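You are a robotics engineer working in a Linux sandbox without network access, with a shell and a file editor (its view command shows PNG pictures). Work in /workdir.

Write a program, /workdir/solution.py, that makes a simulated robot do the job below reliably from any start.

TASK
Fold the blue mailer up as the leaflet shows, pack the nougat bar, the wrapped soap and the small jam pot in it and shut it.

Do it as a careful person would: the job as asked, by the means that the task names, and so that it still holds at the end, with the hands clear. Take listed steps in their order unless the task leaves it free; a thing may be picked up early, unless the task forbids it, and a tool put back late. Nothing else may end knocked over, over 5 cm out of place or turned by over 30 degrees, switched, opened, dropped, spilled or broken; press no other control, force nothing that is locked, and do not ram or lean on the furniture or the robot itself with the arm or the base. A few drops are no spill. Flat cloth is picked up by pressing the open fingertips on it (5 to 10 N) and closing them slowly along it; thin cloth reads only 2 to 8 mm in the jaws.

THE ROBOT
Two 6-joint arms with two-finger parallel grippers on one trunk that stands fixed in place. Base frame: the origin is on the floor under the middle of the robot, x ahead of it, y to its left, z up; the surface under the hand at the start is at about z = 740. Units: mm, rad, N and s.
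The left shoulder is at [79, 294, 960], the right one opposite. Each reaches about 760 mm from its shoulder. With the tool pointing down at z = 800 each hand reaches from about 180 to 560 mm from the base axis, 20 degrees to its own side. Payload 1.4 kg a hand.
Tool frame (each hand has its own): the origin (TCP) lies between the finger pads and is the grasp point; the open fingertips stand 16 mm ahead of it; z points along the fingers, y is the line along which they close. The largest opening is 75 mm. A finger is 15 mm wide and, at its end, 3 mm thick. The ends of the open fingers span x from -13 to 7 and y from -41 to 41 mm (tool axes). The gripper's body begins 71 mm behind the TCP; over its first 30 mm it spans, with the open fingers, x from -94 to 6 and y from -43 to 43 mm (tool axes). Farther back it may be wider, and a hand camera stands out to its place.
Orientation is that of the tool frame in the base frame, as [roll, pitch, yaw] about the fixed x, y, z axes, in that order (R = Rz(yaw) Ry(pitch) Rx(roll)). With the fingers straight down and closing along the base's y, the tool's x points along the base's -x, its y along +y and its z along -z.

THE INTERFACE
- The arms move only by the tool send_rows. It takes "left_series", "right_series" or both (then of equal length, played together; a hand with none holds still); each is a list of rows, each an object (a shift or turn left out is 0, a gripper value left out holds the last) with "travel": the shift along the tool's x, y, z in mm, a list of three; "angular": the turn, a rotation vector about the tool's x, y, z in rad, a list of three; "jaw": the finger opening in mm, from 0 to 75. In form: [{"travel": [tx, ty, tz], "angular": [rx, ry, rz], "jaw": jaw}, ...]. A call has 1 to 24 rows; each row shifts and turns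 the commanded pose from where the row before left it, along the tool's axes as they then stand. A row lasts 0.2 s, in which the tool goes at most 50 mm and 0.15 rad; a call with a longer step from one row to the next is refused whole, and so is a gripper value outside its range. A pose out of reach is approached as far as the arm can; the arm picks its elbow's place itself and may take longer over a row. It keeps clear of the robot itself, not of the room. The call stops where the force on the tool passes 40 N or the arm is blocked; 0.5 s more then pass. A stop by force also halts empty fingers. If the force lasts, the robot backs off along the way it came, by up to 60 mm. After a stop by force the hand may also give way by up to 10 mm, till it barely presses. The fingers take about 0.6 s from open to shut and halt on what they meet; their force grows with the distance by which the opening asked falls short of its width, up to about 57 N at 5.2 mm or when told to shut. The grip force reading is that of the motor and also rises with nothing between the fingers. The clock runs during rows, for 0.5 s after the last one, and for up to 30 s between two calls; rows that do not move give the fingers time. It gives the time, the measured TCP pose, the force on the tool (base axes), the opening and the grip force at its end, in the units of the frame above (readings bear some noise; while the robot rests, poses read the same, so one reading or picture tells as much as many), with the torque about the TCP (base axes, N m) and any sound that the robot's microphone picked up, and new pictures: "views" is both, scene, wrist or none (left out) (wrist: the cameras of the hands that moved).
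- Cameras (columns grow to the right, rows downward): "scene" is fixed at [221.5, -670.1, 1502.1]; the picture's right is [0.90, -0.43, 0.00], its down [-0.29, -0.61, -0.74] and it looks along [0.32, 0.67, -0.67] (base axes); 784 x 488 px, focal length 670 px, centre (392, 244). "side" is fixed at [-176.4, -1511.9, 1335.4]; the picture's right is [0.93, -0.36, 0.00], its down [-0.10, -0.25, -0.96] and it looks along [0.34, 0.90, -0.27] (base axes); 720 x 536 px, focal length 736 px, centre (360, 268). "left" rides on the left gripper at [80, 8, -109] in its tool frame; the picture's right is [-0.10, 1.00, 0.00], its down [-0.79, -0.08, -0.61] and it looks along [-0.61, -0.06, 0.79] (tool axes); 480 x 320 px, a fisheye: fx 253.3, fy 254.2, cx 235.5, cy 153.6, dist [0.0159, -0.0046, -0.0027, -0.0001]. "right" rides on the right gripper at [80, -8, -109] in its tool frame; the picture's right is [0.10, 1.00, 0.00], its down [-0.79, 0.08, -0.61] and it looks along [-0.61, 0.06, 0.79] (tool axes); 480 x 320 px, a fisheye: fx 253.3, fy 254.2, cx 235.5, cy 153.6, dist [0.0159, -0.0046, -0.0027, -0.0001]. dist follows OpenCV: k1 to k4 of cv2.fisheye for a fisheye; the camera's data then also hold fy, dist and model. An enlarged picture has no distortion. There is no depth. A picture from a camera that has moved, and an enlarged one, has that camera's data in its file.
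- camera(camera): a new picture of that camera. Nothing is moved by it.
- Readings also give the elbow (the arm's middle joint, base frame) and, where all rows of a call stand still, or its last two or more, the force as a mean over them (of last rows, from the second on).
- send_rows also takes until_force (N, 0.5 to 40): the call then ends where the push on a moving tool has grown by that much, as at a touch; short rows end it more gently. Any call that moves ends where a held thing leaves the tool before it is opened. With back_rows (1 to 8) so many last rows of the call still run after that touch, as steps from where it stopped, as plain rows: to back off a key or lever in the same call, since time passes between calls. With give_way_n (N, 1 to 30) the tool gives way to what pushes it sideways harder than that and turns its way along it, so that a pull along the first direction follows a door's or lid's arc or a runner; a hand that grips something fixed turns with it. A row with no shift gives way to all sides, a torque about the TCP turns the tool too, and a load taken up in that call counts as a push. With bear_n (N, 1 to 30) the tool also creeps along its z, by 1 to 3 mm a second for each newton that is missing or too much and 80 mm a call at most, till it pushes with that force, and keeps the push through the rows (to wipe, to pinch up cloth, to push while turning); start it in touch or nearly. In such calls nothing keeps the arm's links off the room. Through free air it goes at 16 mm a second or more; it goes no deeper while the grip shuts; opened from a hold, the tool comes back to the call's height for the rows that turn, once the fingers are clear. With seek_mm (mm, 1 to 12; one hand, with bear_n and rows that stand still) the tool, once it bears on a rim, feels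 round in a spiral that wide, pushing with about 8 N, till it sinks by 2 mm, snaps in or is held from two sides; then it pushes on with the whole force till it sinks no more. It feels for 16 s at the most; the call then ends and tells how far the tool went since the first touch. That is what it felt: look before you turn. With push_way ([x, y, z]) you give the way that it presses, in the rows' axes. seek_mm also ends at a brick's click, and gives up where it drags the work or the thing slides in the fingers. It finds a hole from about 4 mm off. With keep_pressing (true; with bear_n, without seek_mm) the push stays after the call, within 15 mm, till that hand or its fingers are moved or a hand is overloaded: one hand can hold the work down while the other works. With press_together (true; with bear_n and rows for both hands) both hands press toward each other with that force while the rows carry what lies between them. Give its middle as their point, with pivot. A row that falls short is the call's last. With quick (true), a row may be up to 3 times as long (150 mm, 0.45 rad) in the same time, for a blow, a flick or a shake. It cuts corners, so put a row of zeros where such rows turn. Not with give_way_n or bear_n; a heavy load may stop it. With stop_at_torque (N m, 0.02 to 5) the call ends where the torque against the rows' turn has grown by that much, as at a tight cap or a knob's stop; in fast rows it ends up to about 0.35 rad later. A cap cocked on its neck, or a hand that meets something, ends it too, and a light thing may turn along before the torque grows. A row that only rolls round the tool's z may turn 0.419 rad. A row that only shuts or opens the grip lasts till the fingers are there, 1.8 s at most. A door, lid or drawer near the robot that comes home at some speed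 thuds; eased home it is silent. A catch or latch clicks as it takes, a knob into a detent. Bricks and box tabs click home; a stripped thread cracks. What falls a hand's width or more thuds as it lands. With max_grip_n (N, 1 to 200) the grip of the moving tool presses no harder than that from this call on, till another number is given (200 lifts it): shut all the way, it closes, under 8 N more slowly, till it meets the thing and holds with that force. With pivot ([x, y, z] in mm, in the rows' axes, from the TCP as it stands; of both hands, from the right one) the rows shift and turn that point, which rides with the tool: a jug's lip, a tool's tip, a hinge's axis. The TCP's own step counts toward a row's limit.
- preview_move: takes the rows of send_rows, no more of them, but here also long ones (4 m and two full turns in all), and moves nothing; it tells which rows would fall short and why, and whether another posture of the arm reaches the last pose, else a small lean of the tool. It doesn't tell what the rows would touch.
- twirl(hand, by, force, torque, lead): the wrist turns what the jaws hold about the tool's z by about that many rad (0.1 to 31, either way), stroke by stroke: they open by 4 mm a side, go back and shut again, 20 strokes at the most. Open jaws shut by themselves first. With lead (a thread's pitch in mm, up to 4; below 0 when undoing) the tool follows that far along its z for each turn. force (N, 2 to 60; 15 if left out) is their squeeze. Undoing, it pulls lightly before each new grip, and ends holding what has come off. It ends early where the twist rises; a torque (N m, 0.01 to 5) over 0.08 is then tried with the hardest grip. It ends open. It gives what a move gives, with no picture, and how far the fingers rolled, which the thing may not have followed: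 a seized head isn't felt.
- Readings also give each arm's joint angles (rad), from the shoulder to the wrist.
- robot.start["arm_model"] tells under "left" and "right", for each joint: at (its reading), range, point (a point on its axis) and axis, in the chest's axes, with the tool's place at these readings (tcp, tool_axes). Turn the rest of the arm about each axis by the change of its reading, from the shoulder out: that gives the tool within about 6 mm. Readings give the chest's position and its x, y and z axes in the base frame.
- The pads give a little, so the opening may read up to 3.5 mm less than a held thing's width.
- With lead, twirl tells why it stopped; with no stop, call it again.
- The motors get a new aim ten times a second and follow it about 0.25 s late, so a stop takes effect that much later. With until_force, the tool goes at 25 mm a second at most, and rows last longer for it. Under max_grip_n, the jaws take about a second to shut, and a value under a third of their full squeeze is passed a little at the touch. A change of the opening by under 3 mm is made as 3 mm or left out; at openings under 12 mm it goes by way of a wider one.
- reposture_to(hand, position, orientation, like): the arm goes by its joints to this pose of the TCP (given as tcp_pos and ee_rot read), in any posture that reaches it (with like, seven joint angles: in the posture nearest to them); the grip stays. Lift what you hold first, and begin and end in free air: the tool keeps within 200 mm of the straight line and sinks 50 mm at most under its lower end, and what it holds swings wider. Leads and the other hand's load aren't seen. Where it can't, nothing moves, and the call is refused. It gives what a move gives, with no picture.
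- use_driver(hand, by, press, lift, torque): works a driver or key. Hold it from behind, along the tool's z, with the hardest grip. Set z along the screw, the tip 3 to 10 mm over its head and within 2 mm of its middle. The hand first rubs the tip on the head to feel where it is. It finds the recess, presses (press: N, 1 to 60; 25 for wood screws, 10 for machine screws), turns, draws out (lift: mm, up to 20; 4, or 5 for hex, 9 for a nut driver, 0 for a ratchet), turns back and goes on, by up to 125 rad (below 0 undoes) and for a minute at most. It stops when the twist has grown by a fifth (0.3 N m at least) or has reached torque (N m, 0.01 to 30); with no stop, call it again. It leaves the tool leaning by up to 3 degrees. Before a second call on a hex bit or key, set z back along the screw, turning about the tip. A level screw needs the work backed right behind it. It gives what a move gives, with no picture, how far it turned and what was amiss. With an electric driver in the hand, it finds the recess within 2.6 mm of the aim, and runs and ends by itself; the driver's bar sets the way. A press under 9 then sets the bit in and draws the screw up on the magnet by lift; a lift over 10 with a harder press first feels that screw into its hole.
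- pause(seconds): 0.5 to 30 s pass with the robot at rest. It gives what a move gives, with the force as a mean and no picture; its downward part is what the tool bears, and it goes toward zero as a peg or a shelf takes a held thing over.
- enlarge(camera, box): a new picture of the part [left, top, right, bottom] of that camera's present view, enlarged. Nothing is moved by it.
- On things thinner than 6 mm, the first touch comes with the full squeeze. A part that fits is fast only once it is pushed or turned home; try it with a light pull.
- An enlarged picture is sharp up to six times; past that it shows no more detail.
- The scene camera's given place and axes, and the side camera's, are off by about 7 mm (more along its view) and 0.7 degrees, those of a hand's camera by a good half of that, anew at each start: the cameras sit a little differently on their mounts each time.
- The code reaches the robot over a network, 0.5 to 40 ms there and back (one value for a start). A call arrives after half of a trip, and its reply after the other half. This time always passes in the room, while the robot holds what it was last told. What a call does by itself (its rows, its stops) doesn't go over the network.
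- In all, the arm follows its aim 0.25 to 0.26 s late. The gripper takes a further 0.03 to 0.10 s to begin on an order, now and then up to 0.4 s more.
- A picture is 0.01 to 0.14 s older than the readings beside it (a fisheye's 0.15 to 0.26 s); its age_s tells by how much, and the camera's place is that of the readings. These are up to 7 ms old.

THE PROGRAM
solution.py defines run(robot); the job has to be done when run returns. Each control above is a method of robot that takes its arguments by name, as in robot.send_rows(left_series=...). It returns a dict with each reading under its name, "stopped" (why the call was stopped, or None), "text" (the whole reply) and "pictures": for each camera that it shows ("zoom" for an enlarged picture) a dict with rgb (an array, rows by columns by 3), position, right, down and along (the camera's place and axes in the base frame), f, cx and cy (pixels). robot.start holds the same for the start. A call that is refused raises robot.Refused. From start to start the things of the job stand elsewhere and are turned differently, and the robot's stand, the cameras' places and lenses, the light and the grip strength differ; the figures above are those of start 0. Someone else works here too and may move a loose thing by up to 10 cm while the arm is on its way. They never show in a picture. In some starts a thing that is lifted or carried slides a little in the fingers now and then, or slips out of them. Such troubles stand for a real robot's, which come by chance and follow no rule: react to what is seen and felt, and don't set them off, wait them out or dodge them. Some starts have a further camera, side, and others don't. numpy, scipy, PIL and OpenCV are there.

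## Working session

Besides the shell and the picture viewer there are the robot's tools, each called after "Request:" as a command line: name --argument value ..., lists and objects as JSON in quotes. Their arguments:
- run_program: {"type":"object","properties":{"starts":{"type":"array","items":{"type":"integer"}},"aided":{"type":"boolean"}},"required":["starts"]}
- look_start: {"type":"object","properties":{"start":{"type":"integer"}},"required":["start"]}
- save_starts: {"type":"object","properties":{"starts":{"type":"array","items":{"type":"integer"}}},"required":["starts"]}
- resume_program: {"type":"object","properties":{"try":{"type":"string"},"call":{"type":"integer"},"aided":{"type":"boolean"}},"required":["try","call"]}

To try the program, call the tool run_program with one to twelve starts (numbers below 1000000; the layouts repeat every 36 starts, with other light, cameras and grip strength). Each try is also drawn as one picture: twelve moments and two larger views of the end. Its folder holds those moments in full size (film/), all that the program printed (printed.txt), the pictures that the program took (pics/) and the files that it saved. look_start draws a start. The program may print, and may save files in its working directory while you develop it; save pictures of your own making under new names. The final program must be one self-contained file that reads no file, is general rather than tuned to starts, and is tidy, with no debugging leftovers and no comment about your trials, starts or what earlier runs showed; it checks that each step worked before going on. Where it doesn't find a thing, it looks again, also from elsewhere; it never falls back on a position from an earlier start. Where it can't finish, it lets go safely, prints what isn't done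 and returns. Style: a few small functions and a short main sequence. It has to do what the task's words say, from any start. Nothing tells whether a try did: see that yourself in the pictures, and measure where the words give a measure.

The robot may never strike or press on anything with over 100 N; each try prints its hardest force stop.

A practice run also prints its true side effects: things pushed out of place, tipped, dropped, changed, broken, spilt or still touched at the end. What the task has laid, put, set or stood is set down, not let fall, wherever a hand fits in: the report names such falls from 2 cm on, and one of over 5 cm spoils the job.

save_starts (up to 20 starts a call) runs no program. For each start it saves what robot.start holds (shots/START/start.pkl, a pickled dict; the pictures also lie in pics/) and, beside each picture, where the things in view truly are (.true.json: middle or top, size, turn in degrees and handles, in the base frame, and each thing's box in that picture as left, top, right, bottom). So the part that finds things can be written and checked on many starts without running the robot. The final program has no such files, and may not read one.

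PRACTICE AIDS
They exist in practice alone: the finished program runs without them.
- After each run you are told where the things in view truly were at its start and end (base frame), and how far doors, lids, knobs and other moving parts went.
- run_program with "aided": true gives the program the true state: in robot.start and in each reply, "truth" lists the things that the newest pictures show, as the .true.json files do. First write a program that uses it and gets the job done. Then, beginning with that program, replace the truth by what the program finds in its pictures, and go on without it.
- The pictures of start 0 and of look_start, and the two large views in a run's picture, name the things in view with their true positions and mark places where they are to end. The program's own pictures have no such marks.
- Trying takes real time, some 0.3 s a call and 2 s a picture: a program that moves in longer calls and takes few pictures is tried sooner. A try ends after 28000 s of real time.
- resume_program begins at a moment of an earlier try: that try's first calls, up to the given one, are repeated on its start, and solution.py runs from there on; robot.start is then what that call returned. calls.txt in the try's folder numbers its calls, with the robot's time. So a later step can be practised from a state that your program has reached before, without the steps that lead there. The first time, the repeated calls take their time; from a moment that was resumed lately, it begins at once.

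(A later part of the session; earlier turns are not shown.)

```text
truly, parts that move: blue mailer front wall turns from 90 (shut) to 0 (open) degrees: 0 at the start, 0 to 137.9 on the way, 89.1 at the end; blue mailer left outer wall turns from 90 (shut) to 0 (open) degrees: -0 at the start, -4.8 to 90.4 on the way, 89.6 at the end; blue mailer back wall turns from 90 (shut) to 0 (open) degrees: -0 at the start, -1.4 to 92.4 on the way, 91.3 at the end; blue mailer left front ear turns from 90 (shut) to 0 (open) degrees: -0 at the start, -2.4 to 166.9 on the way, 89.5 at the end; blue mailer left back ear turns from 90 (shut) to 0 (open) degrees: 0 at the start, -0.4 to 172 on the way, 89.5 at the end; blue mailer left wall top turns from 90 (shut) to 0 (open) degrees: 0 at the start, -0.3 to 80.3 on the way, 80.2 at the end; blue mailer right outer wall turns from 90 (shut) to 0 (open) degrees: -0 at the start, -1.2 to 90.4 on the way, 89.6 at the end; blue mailer left inner wall turns from 90 (shut) to 0 (open) degrees: 0 at the start, 0 to 119.5 on the way, 99.1 at the end
The mailer is folded, packed and shut.

start 363: the program ran to its end; ended at 516 s after 314 calls; force stops 0; side effects: none; picture: runs/106_start363/film.png
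truly, at the start (base frame, mm): blue mailer middle [326.0, -225.0, 741.0], turned -81.0 degrees; nougat bar middle [386.0, 136.0, 748.0], turned 98.0 degrees; blue mailer inside top [330.0, -224.0, 743.0], turned -81.0 degrees; wrapped soap middle [327.0, 90.0, 750.0], turned 95.0 degrees; small jam pot middle [241.0, 167.0, 755.0], turned -102.0 degrees; blue mailer back wall middle [412.0, -211.0, 741.0], turned to -0.0 degrees (shut 90.0, open 0.0); blue mailer right outer wall middle [345.0, -347.0, 741.0], turned to -0.0 degrees (shut 90.0, open 0.0); blue mailer front wall middle [241.0, -238.0, 741.0], turned to 0.0 degrees (shut 90.0, open 0.0); blue mailer right back ear middle [429.0, -325.0, 741.0], turned to 0.0 degrees (shut 90.0, open 0.0); blue mailer right front ear middle [259.0, -352.0, 741.0], turned to -0.0 degrees (shut 90.0, open 0.0); blue mailer right wall top middle [351.0, -381.0, 741.0], turned to 0.0 degrees (shut 90.0, open 0.0); blue mailer left inner wall middle [297.0, -36.0, 741.0], turned to 0.0 degrees (shut 90.0, open 0.0); blue mailer left outer wall middle [307.0, -102.0, 741.0], turned to -0.0 degrees (shut 90.0, open 0.0); blue mailer right inner wall middle [356.0, -414.0, 741.0], turned to 0.0 degrees (shut 90.0, open 0.0); blue mailer left back ear middle [393.0, -98.0, 741.0], turned to 0.0 degrees (shut 90.0, open 0.0); blue mailer lid middle [497.0, -198.0, 741.0], turned to -0.0 degrees (shut 90.0, open 0.0)
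truly, at the end (base frame, mm): blue mailer middle [399.0, -86.0, 741.0], turned -88.0 degrees; nougat bar middle [398.0, -85.0, 751.0], turned -178.0 degrees; blue mailer inside top [403.0, -85.0, 743.0], turned -88.0 degrees; wrapped soap middle [400.0, -42.0, 753.0], turned -179.0 degrees; small jam pot middle [393.0, -132.0, 758.0], turned 36.0 degrees; blue mailer right wall top middle [402.0, -176.0, 803.0], turned to 81.9 degrees (shut 90.0, open 0.0); blue mailer right front ear middle [370.0, -177.0, 771.0], turned to 89.5 degrees (shut 90.0, open 0.0); blue mailer right outer wall middle [402.0, -179.0, 772.0], turned to 89.6 degrees (shut 90.0, open 0.0); blue mailer right inner wall middle [402.0, -172.0, 773.0], turned to 97.3 degrees (shut 90.0, open 0.0); blue mailer right lid wing middle [403.0, -166.0, 778.0], turned to 94.2 degrees (shut 90.0, open 0.0); blue mailer right back ear middle [433.0, -175.0, 770.0], turned to 89.5 degrees (shut 90.0, open 0.0); blue mailer front wall middle [342.0, -88.0, 772.0], turned to 89.1 degrees (shut 90.0, open 0.0); blue mailer lid middle [399.0, -86.0, 800.0], turned to 91.2 degrees (shut 90.0, open 0.0); blue mailer tuck flap middle [345.0, -88.0, 771.0], turned to 88.4 degrees (shut 90.0, open 0.0); blue mailer back wall middle [455.0, -84.0, 772.0], turned to 91.3 degrees (shut 90.0, open 0.0); blue mailer left wall top middle [396.0, 5.0, 803.0], turned to 80.1 degrees (shut 90.0, open 0.0)
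truly, parts that move: blue mailer back wall turns from 90 (shut) to 0 (open) degrees: -0 at the start, -0.7 to 92.4 on the way, 91.3 at the end; blue mailer right outer wall turns from 90 (shut) to 0 (open) degrees: -0 at the start, -1.3 to 90.4 on the way, 89.6 at the end; blue mailer front wall turns from 90 (shut) to 0 (open) degrees: 0 at the start, 0 to 137.5 on the way, 89.1 at the end; blue mailer right back ear turns from 90 (shut) to 0 (open) degrees: 0 at the start, -1.3 to 172 on the way, 89.5 at the end; blue mailer right front ear turns from 90 (shut) to 0 (open) degrees: -0 at the start, -2.2 to 172 on the way, 89.5 at the end; blue mailer right wall top turns from 90 (shut) to 0 (open) degrees: 0 at the start, 0 to 99 on the way, 81.9 at the end; blue mailer left inner wall turns from 90 (shut) to 0 (open) degrees: 0 at the start, -0.1 to 119.7 on the way, 99.1 at the end; blue mailer left outer wall turns from 90 (shut) to 0 (open) degrees: -0 at the start, -4.8 to 90.4 on the way, 89.6 at the end
The mailer is folded, packed and shut.

start 364: the program ran to its end; ended at 533 s after 324 calls; force stops 0; side effects: none; picture: runs/106_start364/film.png
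truly, at the start (base frame, mm): blue mailer middle [441.0, -288.0, 741.0], turned -115.0 degrees; nougat bar middle [515.0, 36.0, 748.0], turned 166.0 degrees; blue mailer inside top [445.0, -290.0, 743.0], turned -115.0 degrees; wrapped soap middle [416.0, -19.0, 750.0], turned 17.0 degrees; small jam pot middle [340.0, 20.0, 755.0], turned 104.0 degrees; blue mailer front wall middle [362.0, -251.0, 741.0], turned to 0.0 degrees (shut 90.0, open 0.0); blue mailer right front ear middle [315.0, -356.0, 741.0], turned to -0.0 degrees (shut 90.0, open 0.0); blue mailer right outer wall middle [389.0, -400.0, 741.0], turned to -0.0 degrees (shut 90.0, open 0.0); blue mailer left front ear middle [412.0, -148.0, 741.0], turned to -0.0 degrees (shut 90.0, open 0.0); blue mailer right wall top middle [374.0, -431.0, 741.0], turned to 0.0 degrees (shut 90.0, open 0.0); blue mailer right inner wall middle [360.0, -461.0, 741.0], turned to 0.0 degrees (shut 90.0, open 0.0); blue mailer left outer wall middle [493.0, -175.0, 741.0], turned to -0.0 degrees (shut 90.0, open 0.0); blue mailer back wall middle [520.0, -325.0, 741.0], turned to -0.0 degrees (shut 90.0, open 0.0); blue mailer right back ear middle [470.0, -428.0, 741.0], turned to 0.0 degrees (shut 90.0, open 0.0); blue mailer left wall top middle [507.0, -145.0, 741.0], turned to 0.0 degrees (shut 90.0, open 0.0); blue mailer left inner wall middle [521.0, -115.0, 741.0], turned to 0.0 degrees (shut 90.0, open 0.0)
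truly, at the end (base frame, mm): blue mailer middle [393.0, -86.0, 741.0], turned -91.0 degrees; nougat bar middle [397.0, -87.0, 751.0], turned 179.0 degrees; blue mailer inside top [397.0, -86.0, 743.0], turned -91.0 degrees; wrapped soap middle [401.0, -39.0, 753.0], turned -1.0 degrees; small jam pot middle [389.0, -136.0, 758.0], turned 149.0 degrees; blue mailer right wall top middle [392.0, -176.0, 803.0], turned to 81.0 degrees (shut 90.0, open 0.0); blue mailer right front ear middle [360.0, -176.0, 771.0], turned to 89.5 degrees (shut 90.0, open 0.0); blue mailer right outer wall middle [392.0, -179.0, 772.0], turned to 89.6 degrees (shut 90.0, open 0.0); blue mailer right inner wall middle [392.0, -172.0, 774.0], turned to 98.2 degrees (shut 90.0, open 0.0); blue mailer right lid wing middle [393.0, -167.0, 778.0], turned to 92.4 degrees (shut 90.0, open 0.0); blue mailer right back ear middle [423.0, -176.0, 770.0], turned to 89.5 degrees (shut 90.0, open 0.0); blue mailer lid middle [393.0, -86.0, 800.0], turned to 91.2 degrees (shut 90.0, open 0.0); blue mailer front wall middle [336.0, -85.0, 772.0], turned to 89.1 degrees (shut 90.0, open 0.0); blue mailer tuck flap middle [339.0, -85.0, 771.0], turned to 88.4 degrees (shut 90.0, open 0.0); blue mailer back wall middle [449.0, -86.0, 772.0], turned to 91.3 degrees (shut 90.0, open 0.0); blue mailer left wall top middle [394.0, 4.0, 803.0], turned to 79.9 degrees (shut 90.0, open 0.0)
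truly, parts that move: blue mailer front wall turns from 90 (shut) to 0 (open) degrees: 0 at the start, 0 to 138.4 on the way, 89.1 at the end; blue mailer right front ear turns from 90 (shut) to 0 (open) degrees: -0 at the start, -3.4 to 172 on the way, 89.5 at the end; blue mailer right outer wall turns from 90 (shut) to 0 (open) degrees: -0 at the start, -1.1 to 90.4 on the way, 89.6 at the end; blue mailer left front ear turns from 90 (shut) to 0 (open) degrees: -0 at the start, -3.4 to 165.8 on the way, 89.5 at the end; blue mailer right wall top turns from 90 (shut) to 0 (open) degrees: 0 at the start, 0 to 99.3 on the way, 81 at the end; blue mailer right inner wall turns from 90 (shut) to 0 (open) degrees: 0 at the start, 0 to 109.4 on the way, 98.2 at the end; blue mailer left outer wall turns from 90 (shut) to 0 (open) degrees: -0 at the start, -12 to 90.5 on the way, 89.6 at the end; blue mailer back wall turns from 90 (shut) to 0 (open) degrees: -0 at the start, -3.6 to 91.3 on the way, 91.3 at the end
The mailer is folded, packed and shut.

start 365: the program ran to its end; ended at 531 s after 325 calls; force stops 0; side effects: none; picture: runs/106_start365/film.png
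truly, at the start (base frame, mm): blue mailer middle [448.0, -145.0, 741.0], turned -76.0 degrees; nougat bar middle [642.0, 175.0, 748.0], turned -28.0 degrees; blue mailer inside top [452.0, -144.0, 743.0], turned -76.0 degrees; wrapped soap middle [467.0, 172.0, 750.0], turned 91.0 degrees; small jam pot middle [606.0, 101.0, 755.0], turned 90.0 degrees; blue mailer front wall middle [364.0, -166.0, 741.0], turned to 0.0 degrees (shut 90.0, open 0.0); blue mailer left front ear middle [338.0, -54.0, 741.0], turned to -0.0 degrees (shut 90.0, open 0.0); blue mailer right front ear middle [393.0, -277.0, 741.0], turned to -0.0 degrees (shut 90.0, open 0.0); blue mailer left outer wall middle [419.0, -25.0, 741.0], turned to -0.0 degrees (shut 90.0, open 0.0); blue mailer right outer wall middle [478.0, -266.0, 741.0], turned to -0.0 degrees (shut 90.0, open 0.0); blue mailer back wall middle [533.0, -124.0, 741.0], turned to -0.0 degrees (shut 90.0, open 0.0); blue mailer left wall top middle [411.0, 8.0, 741.0], turned to 0.0 degrees (shut 90.0, open 0.0); blue mailer right wall top middle [486.0, -298.0, 741.0], turned to 0.0 degrees (shut 90.0, open 0.0); blue mailer left back ear middle [504.0, -13.0, 741.0], turned to 0.0 degrees (shut 90.0, open 0.0); blue mailer left inner wall middle [403.0, 41.0, 741.0], turned to 0.0 degrees (shut 90.0, open 0.0); blue mailer right back ear middle [559.0, -236.0, 741.0], turned to 0.0 degrees (shut 90.0, open 0.0)
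truly, at the end (base frame, mm): blue mailer middle [413.0, -80.0, 741.0], turned -90.0 degrees; nougat bar middle [418.0, -81.0, 751.0], turned 0.0 degrees; blue mailer inside top [417.0, -80.0, 743.0], turned -90.0 degrees; wrapped soap middle [419.0, -36.0, 753.0], turned 179.0 degrees; small jam pot middle [410.0, -129.0, 758.0], turned 110.0 degrees; blue mailer right wall top middle [414.0, -171.0, 803.0], turned to 81.1 degrees (shut 90.0, open 0.0); blue mailer right front ear middle [382.0, -171.0, 771.0], turned to 89.5 degrees (shut 90.0, open 0.0); blue mailer right outer wall middle [414.0, -174.0, 772.0], turned to 89.6 degrees (shut 90.0, open 0.0); blue mailer right inner wall middle [414.0, -167.0, 774.0], turned to 98.2 degrees (shut 90.0, open 0.0); blue mailer right lid wing middle [414.0, -161.0, 778.0], turned to 94.1 degrees (shut 90.0, open 0.0); blue mailer right back ear middle [445.0, -170.0, 770.0], turned to 89.5 degrees (shut 90.0, open 0.0); blue mailer lid middle [414.0, -80.0, 800.0], turned to 91.2 degrees (shut 90.0, open 0.0); blue mailer front wall middle [356.0, -81.0, 772.0], turned to 89.1 degrees (shut 90.0, open 0.0); blue mailer tuck flap middle [359.0, -81.0, 771.0], turned to 88.4 degrees (shut 90.0, open 0.0); blue mailer back wall middle [469.0, -80.0, 772.0], turned to 91.3 degrees (shut 90.0, open 0.0); blue mailer left wall top middle [413.0, 10.0, 803.0], turned to 79.6 degrees (shut 90.0, open 0.0)
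truly, parts that move: blue mailer front wall turns from 90 (shut) to 0 (open) degrees: 0 at the start, 0 to 137 on the way, 89.1 at the end; blue mailer left front ear turns from 90 (shut) to 0 (open) degrees: -0 at the start, -1.7 to 165 on the way, 89.5 at the end; blue mailer right front ear turns from 90 (shut) to 0 (open) degrees: -0 at the start, -1.8 to 172 on the way, 89.5 at the end; blue mailer left outer wall turns from 90 (shut) to 0 (open) degrees: -0 at the start, -6.8 to 90.5 on the way, 89.6 at the end; blue mailer right outer wall turns from 90 (shut) to 0 (open) degrees: -0 at the start, -1 to 90.4 on the way, 89.6 at the end; blue mailer back wall turns from 90 (shut) to 0 (open) degrees: -0 at the start, -1.3 to 91.3 on the way, 91.3 at the end; blue mailer left wall top turns from 90 (shut) to 0 (open) degrees: 0 at the start, -1.6 to 79.8 on the way, 79.6 at the end; blue mailer right wall top turns from 90 (shut) to 0 (open) degrees: 0 at the start, 0 to 99.3 on the way, 81.1 at the end
The mailer is folded, packed and shut.

start 366: the program ran to its end; ended at 566 s after 349 calls; force stops 0; side effects: none; picture: runs/106_start366/film.png
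truly, at the start (base frame, mm): blue mailer middle [442.0, -148.0, 741.0], turned -97.0 degrees; nougat bar middle [647.0, 109.0, 748.0], turned 25.0 degrees; blue mailer inside top [446.0, -148.0, 743.0], turned -97.0 degrees; wrapped soap middle [545.0, 145.0, 750.0], turned 156.0 degrees; small jam pot middle [462.0, 127.0, 755.0], turned -52.0 degrees; blue mailer front wall middle [356.0, -137.0, 741.0], turned to -0.0 degrees (shut 90.0, open 0.0); blue mailer right front ear middle [343.0, -251.0, 741.0], turned to -0.0 degrees (shut 90.0, open 0.0); blue mailer right outer wall middle [426.0, -271.0, 741.0], turned to -0.0 degrees (shut 90.0, open 0.0); blue mailer right wall top middle [422.0, -304.0, 741.0], turned to 0.0 degrees (shut 90.0, open 0.0); blue mailer left front ear middle [372.0, -23.0, 741.0], turned to -0.0 degrees (shut 90.0, open 0.0); blue mailer right inner wall middle [418.0, -337.0, 741.0], turned to 0.0 degrees (shut 90.0, open 0.0); blue mailer back wall middle [529.0, -159.0, 741.0], turned to -0.0 degrees (shut 90.0, open 0.0); blue mailer left outer wall middle [458.0, -25.0, 741.0], turned to -0.0 degrees (shut 90.0, open 0.0); blue mailer right back ear middle [513.0, -272.0, 741.0], turned to 0.0 degrees (shut 90.0, open 0.0); blue mailer left inner wall middle [466.0, 42.0, 741.0], turned to 0.0 degrees (shut 90.0, open 0.0); blue mailer left wall top middle [462.0, 9.0, 741.0], turned to -0.0 degrees (shut 90.0, open 0.0)
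truly, at the end (base frame, mm): blue mailer middle [386.0, -88.0, 741.0], turned -90.0 degrees; nougat bar middle [390.0, -88.0, 751.0], turned -1.0 degrees; blue mailer inside top [390.0, -88.0, 743.0], turned -90.0 degrees; wrapped soap middle [392.0, -43.0, 753.0], turned 179.0 degrees; small jam pot middle [382.0, -137.0, 758.0], turned -30.0 degrees; blue mailer right wall top middle [385.0, -178.0, 803.0], turned to 82.0 degrees (shut 90.0, open 0.0); blue mailer right front ear middle [353.0, -178.0, 771.0], turned to 89.5 degrees (shut 90.0, open 0.0); blue mailer right outer wall middle [385.0, -181.0, 772.0], turned to 89.6 degrees (shut 90.0, open 0.0); blue mailer right inner wall middle [385.0, -174.0, 773.0], turned to 97.2 degrees (shut 90.0, open 0.0); blue mailer right lid wing middle [386.0, -169.0, 778.0], turned to 92.6 degrees (shut 90.0, open 0.0); blue mailer right back ear middle [416.0, -178.0, 770.0], turned to 89.5 degrees (shut 90.0, open 0.0); blue mailer lid middle [386.0, -88.0, 800.0], turned to 91.2 degrees (shut 90.0, open 0.0); blue mailer front wall middle [329.0, -88.0, 772.0], turned to 89.1 degrees (shut 90.0, open 0.0); blue mailer tuck flap middle [332.0, -88.0, 771.0], turned to 88.4 degrees (shut 90.0, open 0.0); blue mailer back wall middle [442.0, -88.0, 772.0], turned to 91.2 degrees (shut 90.0, open 0.0); blue mailer left wall top middle [386.0, 2.0, 803.0], turned to 80.8 degrees (shut 90.0, open 0.0)
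truly, parts that move: blue mailer front wall turns from 90 (shut) to 0 (open) degrees: -0 at the start, -0 to 138.3 on the way, 89.1 at the end; blue mailer right front ear turns from 90 (shut) to 0 (open) degrees: -0 at the start, -2.9 to 172 on the way, 89.5 at the end; blue mailer right outer wall turns from 90 (shut) to 0 (open) degrees: -0 at the start, -1.3 to 90.4 on the way, 89.6 at the end; blue mailer right wall top turns from 90 (shut) to 0 (open) degrees: 0 at the start, -0.1 to 99.3 on the way, 82 at the end; blue mailer left front ear turns from 90 (shut) to 0 (open) degrees: -0 at the start, -2.8 to 165.1 on the way, 89.5 at the end; blue mailer right inner wall turns from 90 (shut) to 0 (open) degrees: 0 at the start, 0 to 109.1 on the way, 97.2 at the end; blue mailer back wall turns from 90 (shut) to 0 (open) degrees: -0 at the start, -2.5 to 92.4 on the way, 91.2 at the end; blue mailer left outer wall turns from 90 (shut) to 0 (open) degrees: -0 at the start, -4.1 to 90.4 on the way, 89.6 at the end
The mailer is folded, packed and shut.

start 367: the program ran to its end; ended at 620 s after 395 calls; force stops 0; side effects: none; picture: runs/106_start367/film.png
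truly, at the start (base frame, mm): blue mailer middle [463.0, -234.0, 741.0], turned -98.0 degrees; nougat bar middle [375.0, 46.0, 748.0], turned 15.0 degrees; blue mailer inside top [467.0, -235.0, 743.0], turned -98.0 degrees; wrapped soap middle [508.0, 44.0, 750.0], turned -66.0 degrees; small jam pot middle [357.0, 123.0, 755.0], turned -169.0 degrees; blue mailer front wall middle [377.0, -222.0, 741.0], turned to 0.0 degrees (shut 90.0, open 0.0); blue mailer right front ear middle [362.0, -336.0, 741.0], turned to -0.0 degrees (shut 90.0, open 0.0); blue mailer left front ear middle [394.0, -108.0, 741.0], turned to -0.0 degrees (shut 90.0, open 0.0); blue mailer right outer wall middle [445.0, -357.0, 741.0], turned to -0.0 degrees (shut 90.0, open 0.0); blue mailer left outer wall middle [481.0, -112.0, 741.0], turned to -0.0 degrees (shut 90.0, open 0.0); blue mailer right wall top middle [440.0, -391.0, 741.0], turned to 0.0 degrees (shut 90.0, open 0.0); blue mailer left wall top middle [485.0, -78.0, 741.0], turned to 0.0 degrees (shut 90.0, open 0.0); blue mailer back wall middle [549.0, -247.0, 741.0], turned to -0.0 degrees (shut 90.0, open 0.0); blue mailer right inner wall middle [435.0, -423.0, 741.0], turned to 0.0 degrees (shut 90.0, open 0.0); blue mailer left inner wall middle [490.0, -45.0, 741.0], turned to 0.0 degrees (shut 90.0, open 0.0); blue mailer right back ear middle [531.0, -360.0, 741.0], turned to 0.0 degrees (shut 90.0, open 0.0)
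truly, at the end (base frame, mm): blue mailer middle [405.0, -76.0, 741.0], turned -89.0 degrees; nougat bar middle [404.0, -77.0, 751.0], turned 0.0 degrees; blue mailer inside top [409.0, -76.0, 743.0], turned -89.0 degrees; wrapped soap middle [412.0, -35.0, 753.0], turned 1.0 degrees; small jam pot middle [397.0, -125.0, 758.0], turned -140.0 degrees; blue mailer right wall top middle [406.0, -167.0, 803.0], turned to 81.9 degrees (shut 90.0, open 0.0); blue mailer right outer wall middle [406.0, -170.0, 772.0], turned to 89.6 degrees (shut 90.0, open 0.0); blue mailer right inner wall middle [406.0, -163.0, 773.0], turned to 97.4 degrees (shut 90.0, open 0.0); blue mailer right lid wing middle [407.0, -157.0, 778.0], turned to 93.5 degrees (shut 90.0, open 0.0); blue mailer right back ear middle [437.0, -166.0, 770.0], turned to 89.5 degrees (shut 90.0, open 0.0); blue mailer front wall middle [348.0, -77.0, 772.0], turned to 89.1 degrees (shut 90.0, open 0.0); blue mailer tuck flap middle [351.0, -77.0, 771.0], turned to 88.4 degrees (shut 90.0, open 0.0); blue mailer lid middle [405.0, -76.0, 800.0], turned to 91.2 degrees (shut 90.0, open 0.0); blue mailer back wall middle [460.0, -75.0, 772.0], turned to 91.2 degrees (shut 90.0, open 0.0); blue mailer left wall top middle [403.0, 14.0, 803.0], turned to 80.2 degrees (shut 90.0, open 0.0); blue mailer left front ear middle [371.0, 13.0, 771.0], turned to 89.5 degrees (shut 90.0, open 0.0)
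truly, parts that move: blue mailer front wall turns from 90 (shut) to 0 (open) degrees: 0 at the start, 0 to 138.8 on the way, 89.1 at the end; blue mailer right front ear turns from 90 (shut) to 0 (open) degrees: -0 at the start, -3.4 to 172 on the way, 89.5 at the end; blue mailer left front ear turns from 90 (shut) to 0 (open) degrees: -0 at the start, -3.4 to 166.2 on the way, 89.5 at the end; blue mailer right outer wall turns from 90 (shut) to 0 (open) degrees: -0 at the start, -1.4 to 90.4 on the way, 89.6 at the end; blue mailer left outer wall turns from 90 (shut) to 0 (open) degrees: -0 at the start, -4.5 to 90.4 on the way, 89.6 at the end; blue mailer right wall top turns from 90 (shut) to 0 (open) degrees: 0 at the start, 0 to 98.9 on the way, 81.9 at the end; blue mailer left wall top turns from 90 (shut) to 0 (open) degrees: 0 at the start, -0.6 to 80.5 on the way, 80.2 at the end; blue mailer back wall turns from 90 (shut) to 0 (open) degrees: -0 at the start, -1.2 to 92.4 on the way, 91.2 at the end
The mailer is folded, packed and shut.

start 368: the program ran to its end; ended at 540 s after 325 calls; force stops 0; side effects: none; picture: runs/106_start368/film.png
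truly, at the start (base frame, mm): blue mailer middle [456.0, -181.0, 741.0], turned -95.0 degrees; nougat bar middle [486.0, 140.0, 748.0], turned 116.0 degrees; blue mailer inside top [460.0, -181.0, 743.0], turned -95.0 degrees; wrapped soap middle [684.0, 50.0, 750.0], turned 136.0 degrees; small jam pot middle [680.0, 146.0, 755.0], turned -144.0 degrees; blue mailer front wall middle [369.0, -173.0, 741.0], turned to 0.0 degrees (shut 90.0, open 0.0); blue mailer left front ear middle [381.0, -58.0, 741.0], turned to -0.0 degrees (shut 90.0, open 0.0); blue mailer right front ear middle [359.0, -287.0, 741.0], turned to -0.0 degrees (shut 90.0, open 0.0); blue mailer left outer wall middle [468.0, -58.0, 741.0], turned to -0.0 degrees (shut 90.0, open 0.0); blue mailer left wall top middle [471.0, -24.0, 741.0], turned to 0.0 degrees (shut 90.0, open 0.0); blue mailer right outer wall middle [444.0, -304.0, 741.0], turned to -0.0 degrees (shut 90.0, open 0.0); blue mailer left inner wall middle [474.0, 9.0, 741.0], turned to 0.0 degrees (shut 90.0, open 0.0); blue mailer back wall middle [542.0, -189.0, 741.0], turned to -0.0 degrees (shut 90.0, open 0.0); blue mailer right wall top middle [441.0, -338.0, 741.0], turned to 0.0 degrees (shut 90.0, open 0.0); blue mailer left back ear middle [552.0, -75.0, 741.0], turned to 0.0 degrees (shut 90.0, open 0.0); blue mailer right inner wall middle [437.0, -371.0, 741.0], turned to 0.0 degrees (shut 90.0, open 0.0)
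truly, at the end (base frame, mm): blue mailer middle [400.0, -83.0, 741.0], turned -90.0 degrees; nougat bar middle [404.0, -83.0, 751.0], turned -179.0 degrees; blue mailer inside top [404.0, -82.0, 743.0], turned -90.0 degrees; wrapped soap middle [403.0, -41.0, 753.0], turned -180.0 degrees; small jam pot middle [402.0, -125.0, 758.0], turned -131.0 degrees; blue mailer right wall top middle [400.0, -173.0, 803.0], turned to 82.2 degrees (shut 90.0, open 0.0); blue mailer right front ear middle [368.0, -173.0, 771.0], turned to 89.5 degrees (shut 90.0, open 0.0); blue mailer right outer wall middle [400.0, -176.0, 772.0], turned to 89.6 degrees (shut 90.0, open 0.0); blue mailer right inner wall middle [400.0, -169.0, 773.0], turned to 97.1 degrees (shut 90.0, open 0.0); blue mailer right lid wing middle [401.0, -163.0, 778.0], turned to 94.0 degrees (shut 90.0, open 0.0); blue mailer right back ear middle [431.0, -172.0, 770.0], turned to 89.5 degrees (shut 90.0, open 0.0); blue mailer lid middle [400.0, -83.0, 800.0], turned to 91.2 degrees (shut 90.0, open 0.0); blue mailer front wall middle [343.0, -83.0, 772.0], turned to 89.1 degrees (shut 90.0, open 0.0); blue mailer tuck flap middle [346.0, -83.0, 771.0], turned to 88.4 degrees (shut 90.0, open 0.0); blue mailer back wall middle [456.0, -82.0, 772.0], turned to 91.3 degrees (shut 90.0, open 0.0); blue mailer left wall top middle [399.0, 8.0, 803.0], turned to 79.4 degrees (shut 90.0, open 0.0)
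truly, parts that move: blue mailer front wall turns from 90 (shut) to 0 (open) degrees: 0 at the start, 0 to 138.1 on the way, 89.1 at the end; blue mailer left front ear turns from 90 (shut) to 0 (open) degrees: -0 at the start, -2.6 to 165.1 on the way, 89.5 at the end; blue mailer right front ear turns from 90 (shut) to 0 (open) degrees: -0 at the start, -2.6 to 172 on the way, 89.5 at the end; blue mailer left outer wall turns from 90 (shut) to 0 (open) degrees: -0 at the start, -4 to 90.4 on the way, 89.6 at the end; blue mailer left wall top turns from 90 (shut) to 0 (open) degrees: 0 at the start, -0.2 to 79.6 on the way, 79.4 at the end; blue mailer right outer wall turns from 90 (shut) to 0 (open) degrees: -0 at the start, -1.2 to 90.4 on the way, 89.6 at the end; blue mailer left inner wall turns from 90 (shut) to 0 (open) degrees: 0 at the start, 0 to 119.3 on the way, 99.8 at the end; blue mailer back wall turns from 90 (shut) to 0 (open) degrees: -0 at the start, -0.3 to 92.4 on the way, 91.3 at the end
The mailer is folded, packed and shut.

start 369: the program ran to its end; ended at 604 s after 363 calls; force stops 0; side effects: none; picture: runs/106_start369/film.png
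truly, at the start (base frame, mm): blue mailer middle [318.0, -105.0, 741.0], turned -128.0 degrees; nougat bar middle [407.0, 189.0, 748.0], turned -56.0 degrees; blue mailer inside top [321.0, -107.0, 743.0], turned -128.0 degrees; wrapped soap middle [219.0, 210.0, 750.0], turned 26.0 degrees; small jam pot middle [326.0, 184.0, 755.0], turned -81.0 degrees; blue mailer front wall middle [249.0, -52.0, 741.0], turned to 0.0 degrees (shut 90.0, open 0.0); blue mailer back wall middle [387.0, -158.0, 741.0], turned to -0.0 degrees (shut 90.0, open 0.0); blue mailer left outer wall middle [393.0, -6.0, 741.0], turned to -0.0 degrees (shut 90.0, open 0.0); blue mailer left front ear middle [320.0, 39.0, 741.0], turned to -0.0 degrees (shut 90.0, open 0.0); blue mailer left back ear middle [455.0, -66.0, 741.0], turned to 0.0 degrees (shut 90.0, open 0.0); blue mailer left wall top middle [414.0, 21.0, 741.0], turned to 0.0 degrees (shut 90.0, open 0.0); blue mailer right outer wall middle [242.0, -203.0, 741.0], turned to -0.0 degrees (shut 90.0, open 0.0); blue mailer right front ear middle [180.0, -144.0, 741.0], turned to -0.0 degrees (shut 90.0, open 0.0); blue mailer left inner wall middle [434.0, 47.0, 741.0], turned to 0.0 degrees (shut 90.0, open 0.0); blue mailer right back ear middle [315.0, -248.0, 741.0], turned to 0.0 degrees (shut 90.0, open 0.0); blue mailer lid middle [454.0, -210.0, 741.0], turned to -0.0 degrees (shut 90.0, open 0.0)
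truly, at the end (base frame, mm): blue mailer middle [399.0, -84.0, 741.0], turned -90.0 degrees; nougat bar middle [401.0, -85.0, 751.0], turned 0.0 degrees; blue mailer inside top [403.0, -84.0, 743.0], turned -90.0 degrees; wrapped soap middle [404.0, -44.0, 753.0], turned 1.0 degrees; small jam pot middle [394.0, -133.0, 758.0], turned -29.0 degrees; blue mailer right wall top middle [399.0, -174.0, 803.0], turned to 80.9 degrees (shut 90.0, open 0.0); blue mailer right front ear middle [367.0, -174.0, 771.0], turned to 89.5 degrees (shut 90.0, open 0.0); blue mailer right outer wall middle [399.0, -177.0, 772.0], turned to 89.6 degrees (shut 90.0, open 0.0); blue mailer right inner wall middle [399.0, -170.0, 774.0], turned to 98.3 degrees (shut 90.0, open 0.0); blue mailer right lid wing middle [400.0, -165.0, 778.0], turned to 92.6 degrees (shut 90.0, open 0.0); blue mailer right back ear middle [430.0, -174.0, 770.0], turned to 89.5 degrees (shut 90.0, open 0.0); blue mailer lid middle [399.0, -84.0, 800.0], turned to 91.2 degrees (shut 90.0, open 0.0); blue mailer front wall middle [342.0, -84.0, 772.0], turned to 89.1 degrees (shut 90.0, open 0.0); blue mailer tuck flap middle [345.0, -84.0, 771.0], turned to 88.4 degrees (shut 90.0, open 0.0); blue mailer back wall middle [455.0, -83.0, 772.0], turned to 91.3 degrees (shut 90.0, open 0.0); blue mailer left wall top middle [399.0, 7.0, 803.0], turned to 80.4 degrees (shut 90.0, open 0.0)
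truly, parts that move: blue mailer front wall turns from 90 (shut) to 0 (open) degrees: 0 at the start, 0 to 138.1 on the way, 89.1 at the end; blue mailer back wall turns from 90 (shut) to 0 (open) degrees: -0 at the start, -1.5 to 92.4 on the way, 91.3 at the end; blue mailer left outer wall turns from 90 (shut) to 0 (open) degrees: -0 at the start, -3.8 to 90.4 on the way, 89.6 at the end; blue mailer left front ear turns from 90 (shut) to 0 (open) degrees: -0 at the start, -2.8 to 164.9 on the way, 89.5 at the end; blue mailer left back ear turns from 90 (shut) to 0 (open) degrees: 0 at the start, -1 to 172 on the way, 89.5 at the end; blue mailer left wall top turns from 90 (shut) to 0 (open) degrees: 0 at the start, -0.1 to 80.5 on the way, 80.4 at the end; blue mailer right outer wall turns from 90 (shut) to 0 (open) degrees: -0 at the start, -1.1 to 90.4 on the way, 89.6 at the end; blue mailer right front ear turns from 90 (shut) to 0 (open) degrees: -0 at the start, -2.9 to 172 on the way, 89.5 at the end
The mailer is folded, packed and shut.

start 370: the program ran to its end; ended at 318 s after 364 calls; force stops 0; side effects: gift mailer is still touched; gift mailer front is still touched; picture: runs/106_start370/film.png
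truly, at the start (base frame, mm): blue mailer middle [474.0, -308.0, 741.0], turned -117.0 degrees; nougat bar middle [711.0, -30.0, 748.0], turned 100.0 degrees; blue mailer inside top [478.0, -310.0, 743.0], turned -117.0 degrees; wrapped soap middle [497.0, 14.0, 750.0], turned 66.0 degrees; small jam pot middle [417.0, -14.0, 755.0], turned -51.0 degrees; blue mailer front wall middle [397.0, -269.0, 741.0], turned to 0.0 degrees (shut 90.0, open 0.0); blue mailer right front ear middle [346.0, -373.0, 741.0], turned to -0.0 degrees (shut 90.0, open 0.0); blue mailer left front ear middle [449.0, -167.0, 741.0], turned to -0.0 degrees (shut 90.0, open 0.0); blue mailer right outer wall middle [418.0, -419.0, 741.0], turned to -0.0 degrees (shut 90.0, open 0.0); blue mailer left outer wall middle [530.0, -198.0, 741.0], turned to -0.0 degrees (shut 90.0, open 0.0); blue mailer right wall top middle [403.0, -449.0, 741.0], turned to 0.0 degrees (shut 90.0, open 0.0); blue mailer left wall top middle [545.0, -168.0, 741.0], turned to 0.0 degrees (shut 90.0, open 0.0); blue mailer right inner wall middle [388.0, -479.0, 741.0], turned to 0.0 degrees (shut 90.0, open 0.0); blue mailer back wall middle [552.0, -348.0, 741.0], turned to -0.0 degrees (shut 90.0, open 0.0); blue mailer left inner wall middle [560.0, -138.0, 741.0], turned to 0.0 degrees (shut 90.0, open 0.0); blue mailer right back ear middle [499.0, -450.0, 741.0], turned to 0.0 degrees (shut 90.0, open 0.0)
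truly, at the end (base frame, mm): blue mailer middle [432.0, -322.0, 742.0], turned -127.0 degrees; nougat bar middle [711.0, -30.0, 748.0], turned 100.0 degrees; blue mailer inside top [435.0, -324.0, 743.0], turned -127.0 degrees; wrapped soap middle [497.0, 14.0, 750.0], turned 66.0 degrees; small jam pot middle [417.0, -14.0, 755.0], turned -51.0 degrees; blue mailer front wall middle [363.0, -270.0, 745.0], turned to 7.2 degrees (shut 90.0, open 0.0); blue mailer right front ear middle [294.0, -361.0, 745.0], turned to -0.0 degrees (shut 90.0, open 0.0); blue mailer left front ear middle [433.0, -179.0, 745.0], turned to 0.0 degrees (shut 90.0, open 0.0); blue mailer right outer wall middle [356.0, -421.0, 742.0], turned to 0.1 degrees (shut 90.0, open 0.0); blue mailer left outer wall middle [507.0, -224.0, 742.0], turned to 0.1 degrees (shut 90.0, open 0.0); blue mailer right wall top middle [336.0, -447.0, 742.0], turned to -0.0 degrees (shut 90.0, open 0.0); blue mailer back wall middle [501.0, -375.0, 742.0], turned to -0.1 degrees (shut 90.0, open 0.0); blue mailer left wall top middle [527.0, -197.0, 742.0], turned to -0.0 degrees (shut 90.0, open 0.0); blue mailer right back ear middle [430.0, -465.0, 742.0], turned to -0.0 degrees (shut 90.0, open 0.0); blue mailer right inner wall middle [316.0, -474.0, 742.0], turned to 0.0 degrees (shut 90.0, open 0.0); blue mailer left back ear middle [569.0, -283.0, 742.0], turned to 0.0 degrees (shut 90.0, open 0.0)
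truly, parts that move: blue mailer front wall turns from 90 (shut) to 0 (open) degrees: 0 at the start, 0 to 8.6 on the way, 7.2 at the end; blue mailer right front ear turns from 90 (shut) to 0 (open) degrees: -0 at the start, -0 to -0 on the way, -0 at the end; blue mailer left front ear turns from 90 (shut) to 0 (open) degrees: -0 at the start, -0 to -0 on the way, 0 at the end; blue mailer right outer wall turns from 90 (shut) to 0 (open) degrees: -0 at the start, -0.9 to 0.3 on the way, 0.1 at the end; blue mailer left outer wall turns from 90 (shut) to 0 (open) degrees: -0 at the start, -0.1 to 0.3 on the way, 0.1 at the end; blue mailer right wall top turns from 90 (shut) to 0 (open) degrees: 0 at the start, 0 to 0 on the way, -0 at the end; blue mailer left wall top turns from 90 (shut) to 0 (open) degrees: 0 at the start, 0 to 0 on the way, -0 at the end; blue mailer right inner wall turns from 90 (shut) to 0 (open) degrees: 0 at the start, 0 to 0 on the way, 0 at the end
Stopped: the front wall could not be raised. Not done: folding it, packing the goods, shutting the lid

start 371: the program ran to its end; ended at 604 s after 357 calls; force stops 0; side effects: none; picture: runs/106_start371/film.png
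truly, at the start (base frame, mm): blue mailer middle [442.0, -174.0, 741.0], turned -101.0 degrees; nougat bar middle [494.0, 120.0, 748.0], turned 67.0 degrees; blue mailer inside top [446.0, -175.0, 743.0], turned -101.0 degrees; wrapped soap middle [675.0, 66.0, 750.0], turned 96.0 degrees; small jam pot middle [560.0, 26.0, 755.0], turned -177.0 degrees; blue mailer right front ear middle [336.0, -272.0, 741.0], turned to -0.0 degrees (shut 90.0, open 0.0); blue mailer front wall middle [357.0, -158.0, 741.0], turned to 0.0 degrees (shut 90.0, open 0.0); blue mailer right outer wall middle [419.0, -296.0, 741.0], turned to -0.0 degrees (shut 90.0, open 0.0); blue mailer right wall top middle [413.0, -330.0, 741.0], turned to 0.0 degrees (shut 90.0, open 0.0); blue mailer right inner wall middle [406.0, -362.0, 741.0], turned to 0.0 degrees (shut 90.0, open 0.0); blue mailer left front ear middle [379.0, -46.0, 741.0], turned to -0.0 degrees (shut 90.0, open 0.0); blue mailer right back ear middle [505.0, -303.0, 741.0], turned to 0.0 degrees (shut 90.0, open 0.0); blue mailer back wall middle [528.0, -191.0, 741.0], turned to -0.0 degrees (shut 90.0, open 0.0); blue mailer left outer wall middle [465.0, -53.0, 741.0], turned to -0.0 degrees (shut 90.0, open 0.0); blue mailer left wall top middle [471.0, -19.0, 741.0], turned to 0.0 degrees (shut 90.0, open 0.0); blue mailer left inner wall middle [477.0, 13.0, 741.0], turned to 0.0 degrees (shut 90.0, open 0.0)
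truly, at the end (base frame, mm): blue mailer middle [410.0, -85.0, 741.0], turned -90.0 degrees; nougat bar middle [410.0, -84.0, 751.0], turned -1.0 degrees; blue mailer inside top [414.0, -85.0, 743.0], turned -90.0 degrees; wrapped soap middle [412.0, -40.0, 753.0], turned -1.0 degrees; small jam pot middle [406.0, -128.0, 758.0], turned -149.0 degrees; blue mailer right wall top middle [410.0, -176.0, 803.0], turned to 81.9 degrees (shut 90.0, open 0.0); blue mailer right front ear middle [378.0, -175.0, 771.0], turned to 89.5 degrees (shut 90.0, open 0.0); blue mailer right outer wall middle [410.0, -179.0, 772.0], turned to 89.6 degrees (shut 90.0, open 0.0); blue mailer right inner wall middle [410.0, -172.0, 773.0], turned to 97.3 degrees (shut 90.0, open 0.0); blue mailer right lid wing middle [410.0, -167.0, 778.0], turned to 92.1 degrees (shut 90.0, open 0.0); blue mailer right back ear middle [440.0, -176.0, 770.0], turned to 89.5 degrees (shut 90.0, open 0.0); blue mailer lid middle [410.0, -85.0, 800.0], turned to 91.2 degrees (shut 90.0, open 0.0); blue mailer front wall middle [353.0, -85.0, 772.0], turned to 89.2 degrees (shut 90.0, open 0.0); blue mailer tuck flap middle [356.0, -85.0, 771.0], turned to 88.4 degrees (shut 90.0, open 0.0); blue mailer back wall middle [466.0, -86.0, 772.0], turned to 91.2 degrees (shut 90.0, open 0.0); blue mailer left wall top middle [410.0, 5.0, 803.0], turned to 79.2 degrees (shut 90.0, open 0.0)
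truly, parts that move: blue mailer right front ear turns from 90 (shut) to 0 (open) degrees: -0 at the start, -2.7 to 172 on the way, 89.5 at the end; blue mailer front wall turns from 90 (shut) to 0 (open) degrees: 0 at the start, 0 to 138.2 on the way, 89.2 at the end; blue mailer right outer wall turns from 90 (shut) to 0 (open) degrees: -0 at the start, -1.2 to 90.4 on the way, 89.6 at the end; blue mailer right wall top turns from 90 (shut) to 0 (open) degrees: 0 at the start, 0 to 99 on the way, 81.9 at the end; blue mailer right inner wall turns from 90 (shut) to 0 (open) degrees: 0 at the start, 0 to 101.2 on the way, 97.3 at the end; blue mailer left front ear turns from 90 (shut) to 0 (open) degrees: -0 at the start, -2.6 to 167.1 on the way, 89.5 at the end; blue mailer right back ear turns from 90 (shut) to 0 (open) degrees: 0 at the start, -1.3 to 172 on the way, 89.5 at the end; blue mailer back wall turns from 90 (shut) to 0 (open) degrees: -0 at the start, -1.9 to 92.4 on the way, 91.2 at the end
The mailer is folded, packed and shut.
```

```bash
cd /workdir; awk 'NR>=62 {printf "%s:%s:%s ", $1,$2,substr($4,1,3)}' runs/106_start370/calls.txt | cut -c1-2600; echo; tail -12 runs/106_start370/calls.txt | tr '\n' ' '; ls runs/106_start370/film | tr '\n' ' '; cat runs/106_start370/printed.txt
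```

```text
62:70.5:pau 63:70.5:enl 64:74.3:sen 65:77.7:sen 66:78.9:sen 67:81.8:sen 68:83.4:sen 69:85.2:sen 70:86.2:pau 71:86.2:cam 72:87.3:pau 73:87.3:cam 74:89.9:sen 75:90.9:pau 76:90.9:cam 77:92.3:sen 78:93.2:sen 79:94.5:sen 80:100.5:sen 81:103.2:sen 82:105.6:sen 83:107.0:sen 84:107.7:sen 85:108.5:sen 86:109.2:sen 87:110.0:sen 88:110.7:sen 89:111.5:sen 90:112.2:sen 91:113.0:sen 92:114.0:pau 93:114.0:cam 94:115.2:sen 95:115.9:sen 96:116.6:sen 97:117.4:sen 98:118.1:sen 99:118.8:sen 100:119.6:sen 101:120.3:sen 102:121.1:sen 103:122.3:sen 104:123.1:sen 105:123.8:sen 106:124.6:sen 107:125.3:sen 108:126.0:sen 109:127.3:sen 110:128.0:sen 111:128.8:sen 112:129.5:sen 113:130.3:sen 114:131.0:sen 115:132.1:pau 116:132.1:cam 117:133.2:sen 118:134.0:sen 119:134.7:sen 120:135.5:sen 121:136.2:sen 122:136.9:sen 123:137.7:sen 124:138.4:sen 125:139.2:sen 126:140.4:sen 127:141.2:sen 128:141.9:sen 129:142.7:sen 130:143.4:sen 131:144.2:sen 132:144.9:sen 133:145.6:sen 134:146.4:sen 135:147.7:sen 136:148.4:sen 137:149.1:sen 138:150.2:pau 139:150.2:cam 140:151.3:sen 141:152.1:sen 142:152.8:sen 143:153.6:sen 144:154.3:sen 145:155.0:sen 146:155.8:sen 147:156.5:sen 148:157.3:sen 149:158.5:sen 150:159.3:sen 151:160.0:sen 152:160.8:sen 153:161.5:sen 154:162.3:sen 155:163.0:sen 156:163.7:sen 157:164.5:sen 158:165.8:sen 159:166.5:sen 160:167.2:sen 161:168.3:pau 162:168.3:cam 163:169.4:sen 164:170.2:sen 165:170.9:sen 166:171.7:sen 167:172.4:sen 168:173.1:sen 169:173.9:sen 170:174.6:sen 171:175.4:sen 172:176.6:sen 173:177.4:sen 174:178.1:sen 175:178.9:sen 176:179.6:sen 177:180.3:sen 178:181.1:sen 179:181.8:sen 180:182.6:sen 181:183.3:sen 182:184.1:sen 183:184.8:sen 184:185.9:pau 185:185.9:cam 186:187.0:sen 187:187.8:sen 188:188.5:sen 189:189.2:sen 190:190.0:sen 191:190.7:sen 192:191.4:sen 193:192.2:sen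 194:192.9:sen 195:194.2:sen 196:194.9:sen 197:195.7:sen 198:196.4:sen 199:197.2:sen 200:197.9:sen 201:198.7:sen 202:199.4:sen 203:200.1:sen 204:200.9:sen 205:201.6:sen 206:202.4:sen 207:203.4:pau 208:203.4:cam 209:204.6:sen 210:205.3:sen 211:206.0:sen 212:206.8:sen 213:207.5:sen 214:208.3:sen 215:209.0:sen 216:209.8:sen 217:210.5:sen 218:211.8:sen 219:212.5:sen 220:213.2:sen 221:214.0:sen 222:214.8:sen 223:215.5:sen 224:216.7:sen 225:217.5:sen 226:218.2:sen 227:219.0:sen 228:219.7:sen 229:220.4:sen 230:221.5:pau 231:221.5:cam 232:222.6:sen 233:223.4:sen 234:224.1:sen 235:224.9:sen 236:225.6:sen 237:226.3:sen 238:227.1:sen 239:227.8:sen 240:228.6:sen 241:229.8:sen 242:230.6:sen 243:231.3:sen 244:232.1:sen 245:232.8:sen 246:233.6:sen 247:234.3:sen 248:235.0:sen 249:235.8:sen 250:237.1:sen 251:237.8:

342 308.8 s send_rows 343 309.6 s send_rows 344 310.4 s send_rows 345 311.1 s send_rows 346 311.8 s send_rows 347 313.0 s send_rows 348 313.8 s send_rows 349 314.5 s send_rows 350 315.2 s send_rows 351 316.1 s send_rows 352 316.8 s send_rows 353 317.6 s send_rows 00_0s.png 01_17s.png 02_41s.png 03_58s.png 04_83s.png 05_107s.png 06_133s.png 07_157s.png 08_194s.png 09_227s.png 10_281s.png 11_318s.png Stopped: the front wall could not be raised. Not done: folding it, packing the goods, shutting the lid
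```

View /workdir/runs/106_start370/film.png

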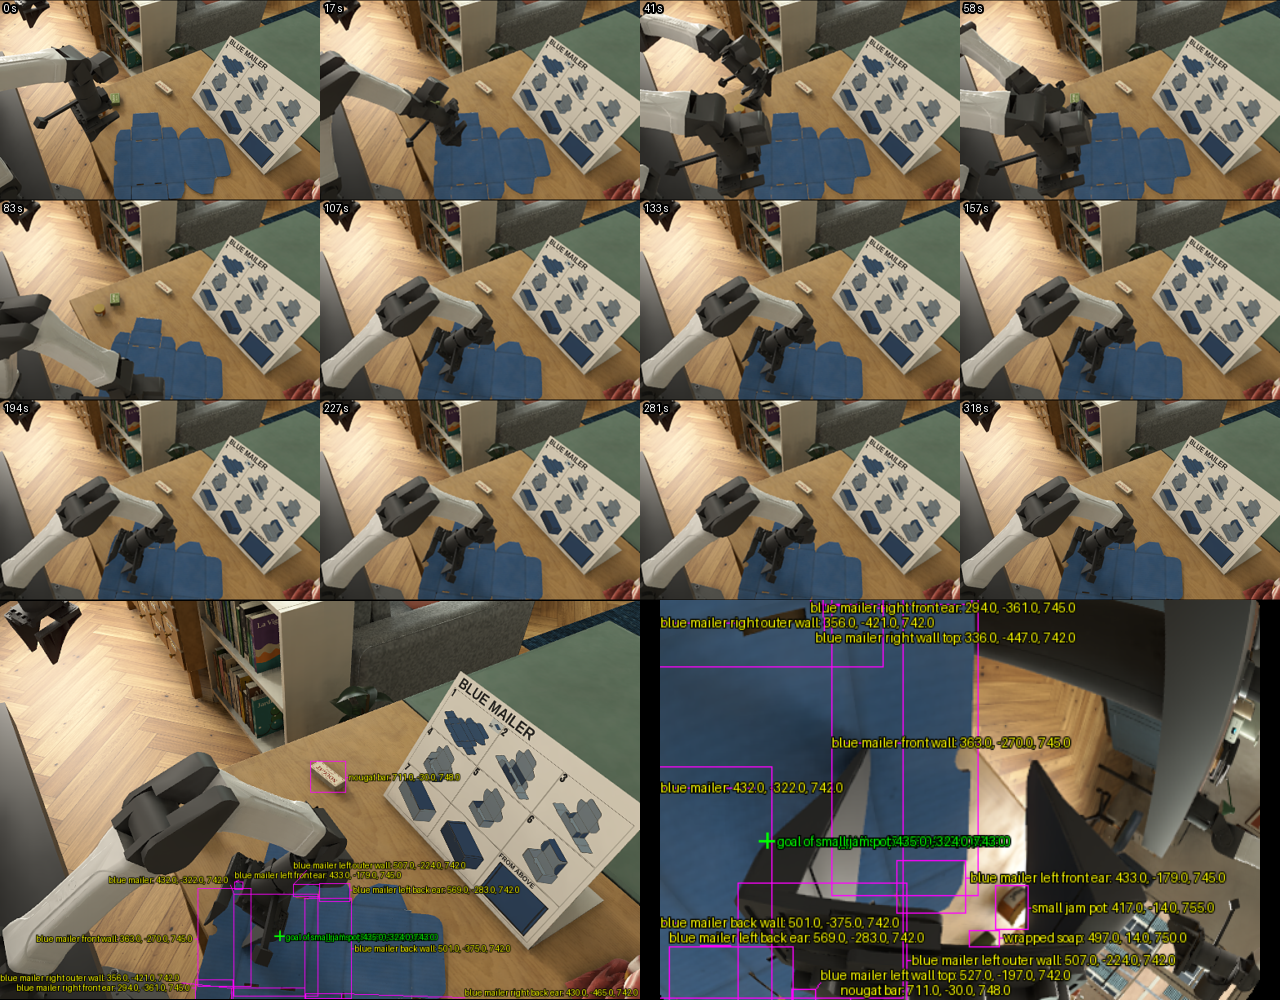

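```bash
cd /workdir && cat > solution.py <<'E'
import cv2
def show(r):
    print('>>',r['stopped'],'|',[l for l in r['text'].split('\n') if not l.startswith(('left','chest','right_joint','right_elbow','right joints','clock'))][:9])
def run(robot):
    show(robot.start)
    r=robot.camera(camera='right')
    cv2.imwrite('r.png',cv2.resize(r['pictures']['right']['rgb'][...,::-1],None,fx=2,fy=2))
    print([(t['name'],t.get('now'),t['centre']) for t in r['truth'][:3]])
    show(robot.send_rows(right_series=[{'travel':[0,0,-5]}]*4))
    show(robot.send_rows(right_series=[{'travel':[0,0,-5]}]*4))
    show(robot.send_rows(right_series=[{'travel':[0,0,-5],'jaw':75}]*4))
E
```

```text
(no output)
```

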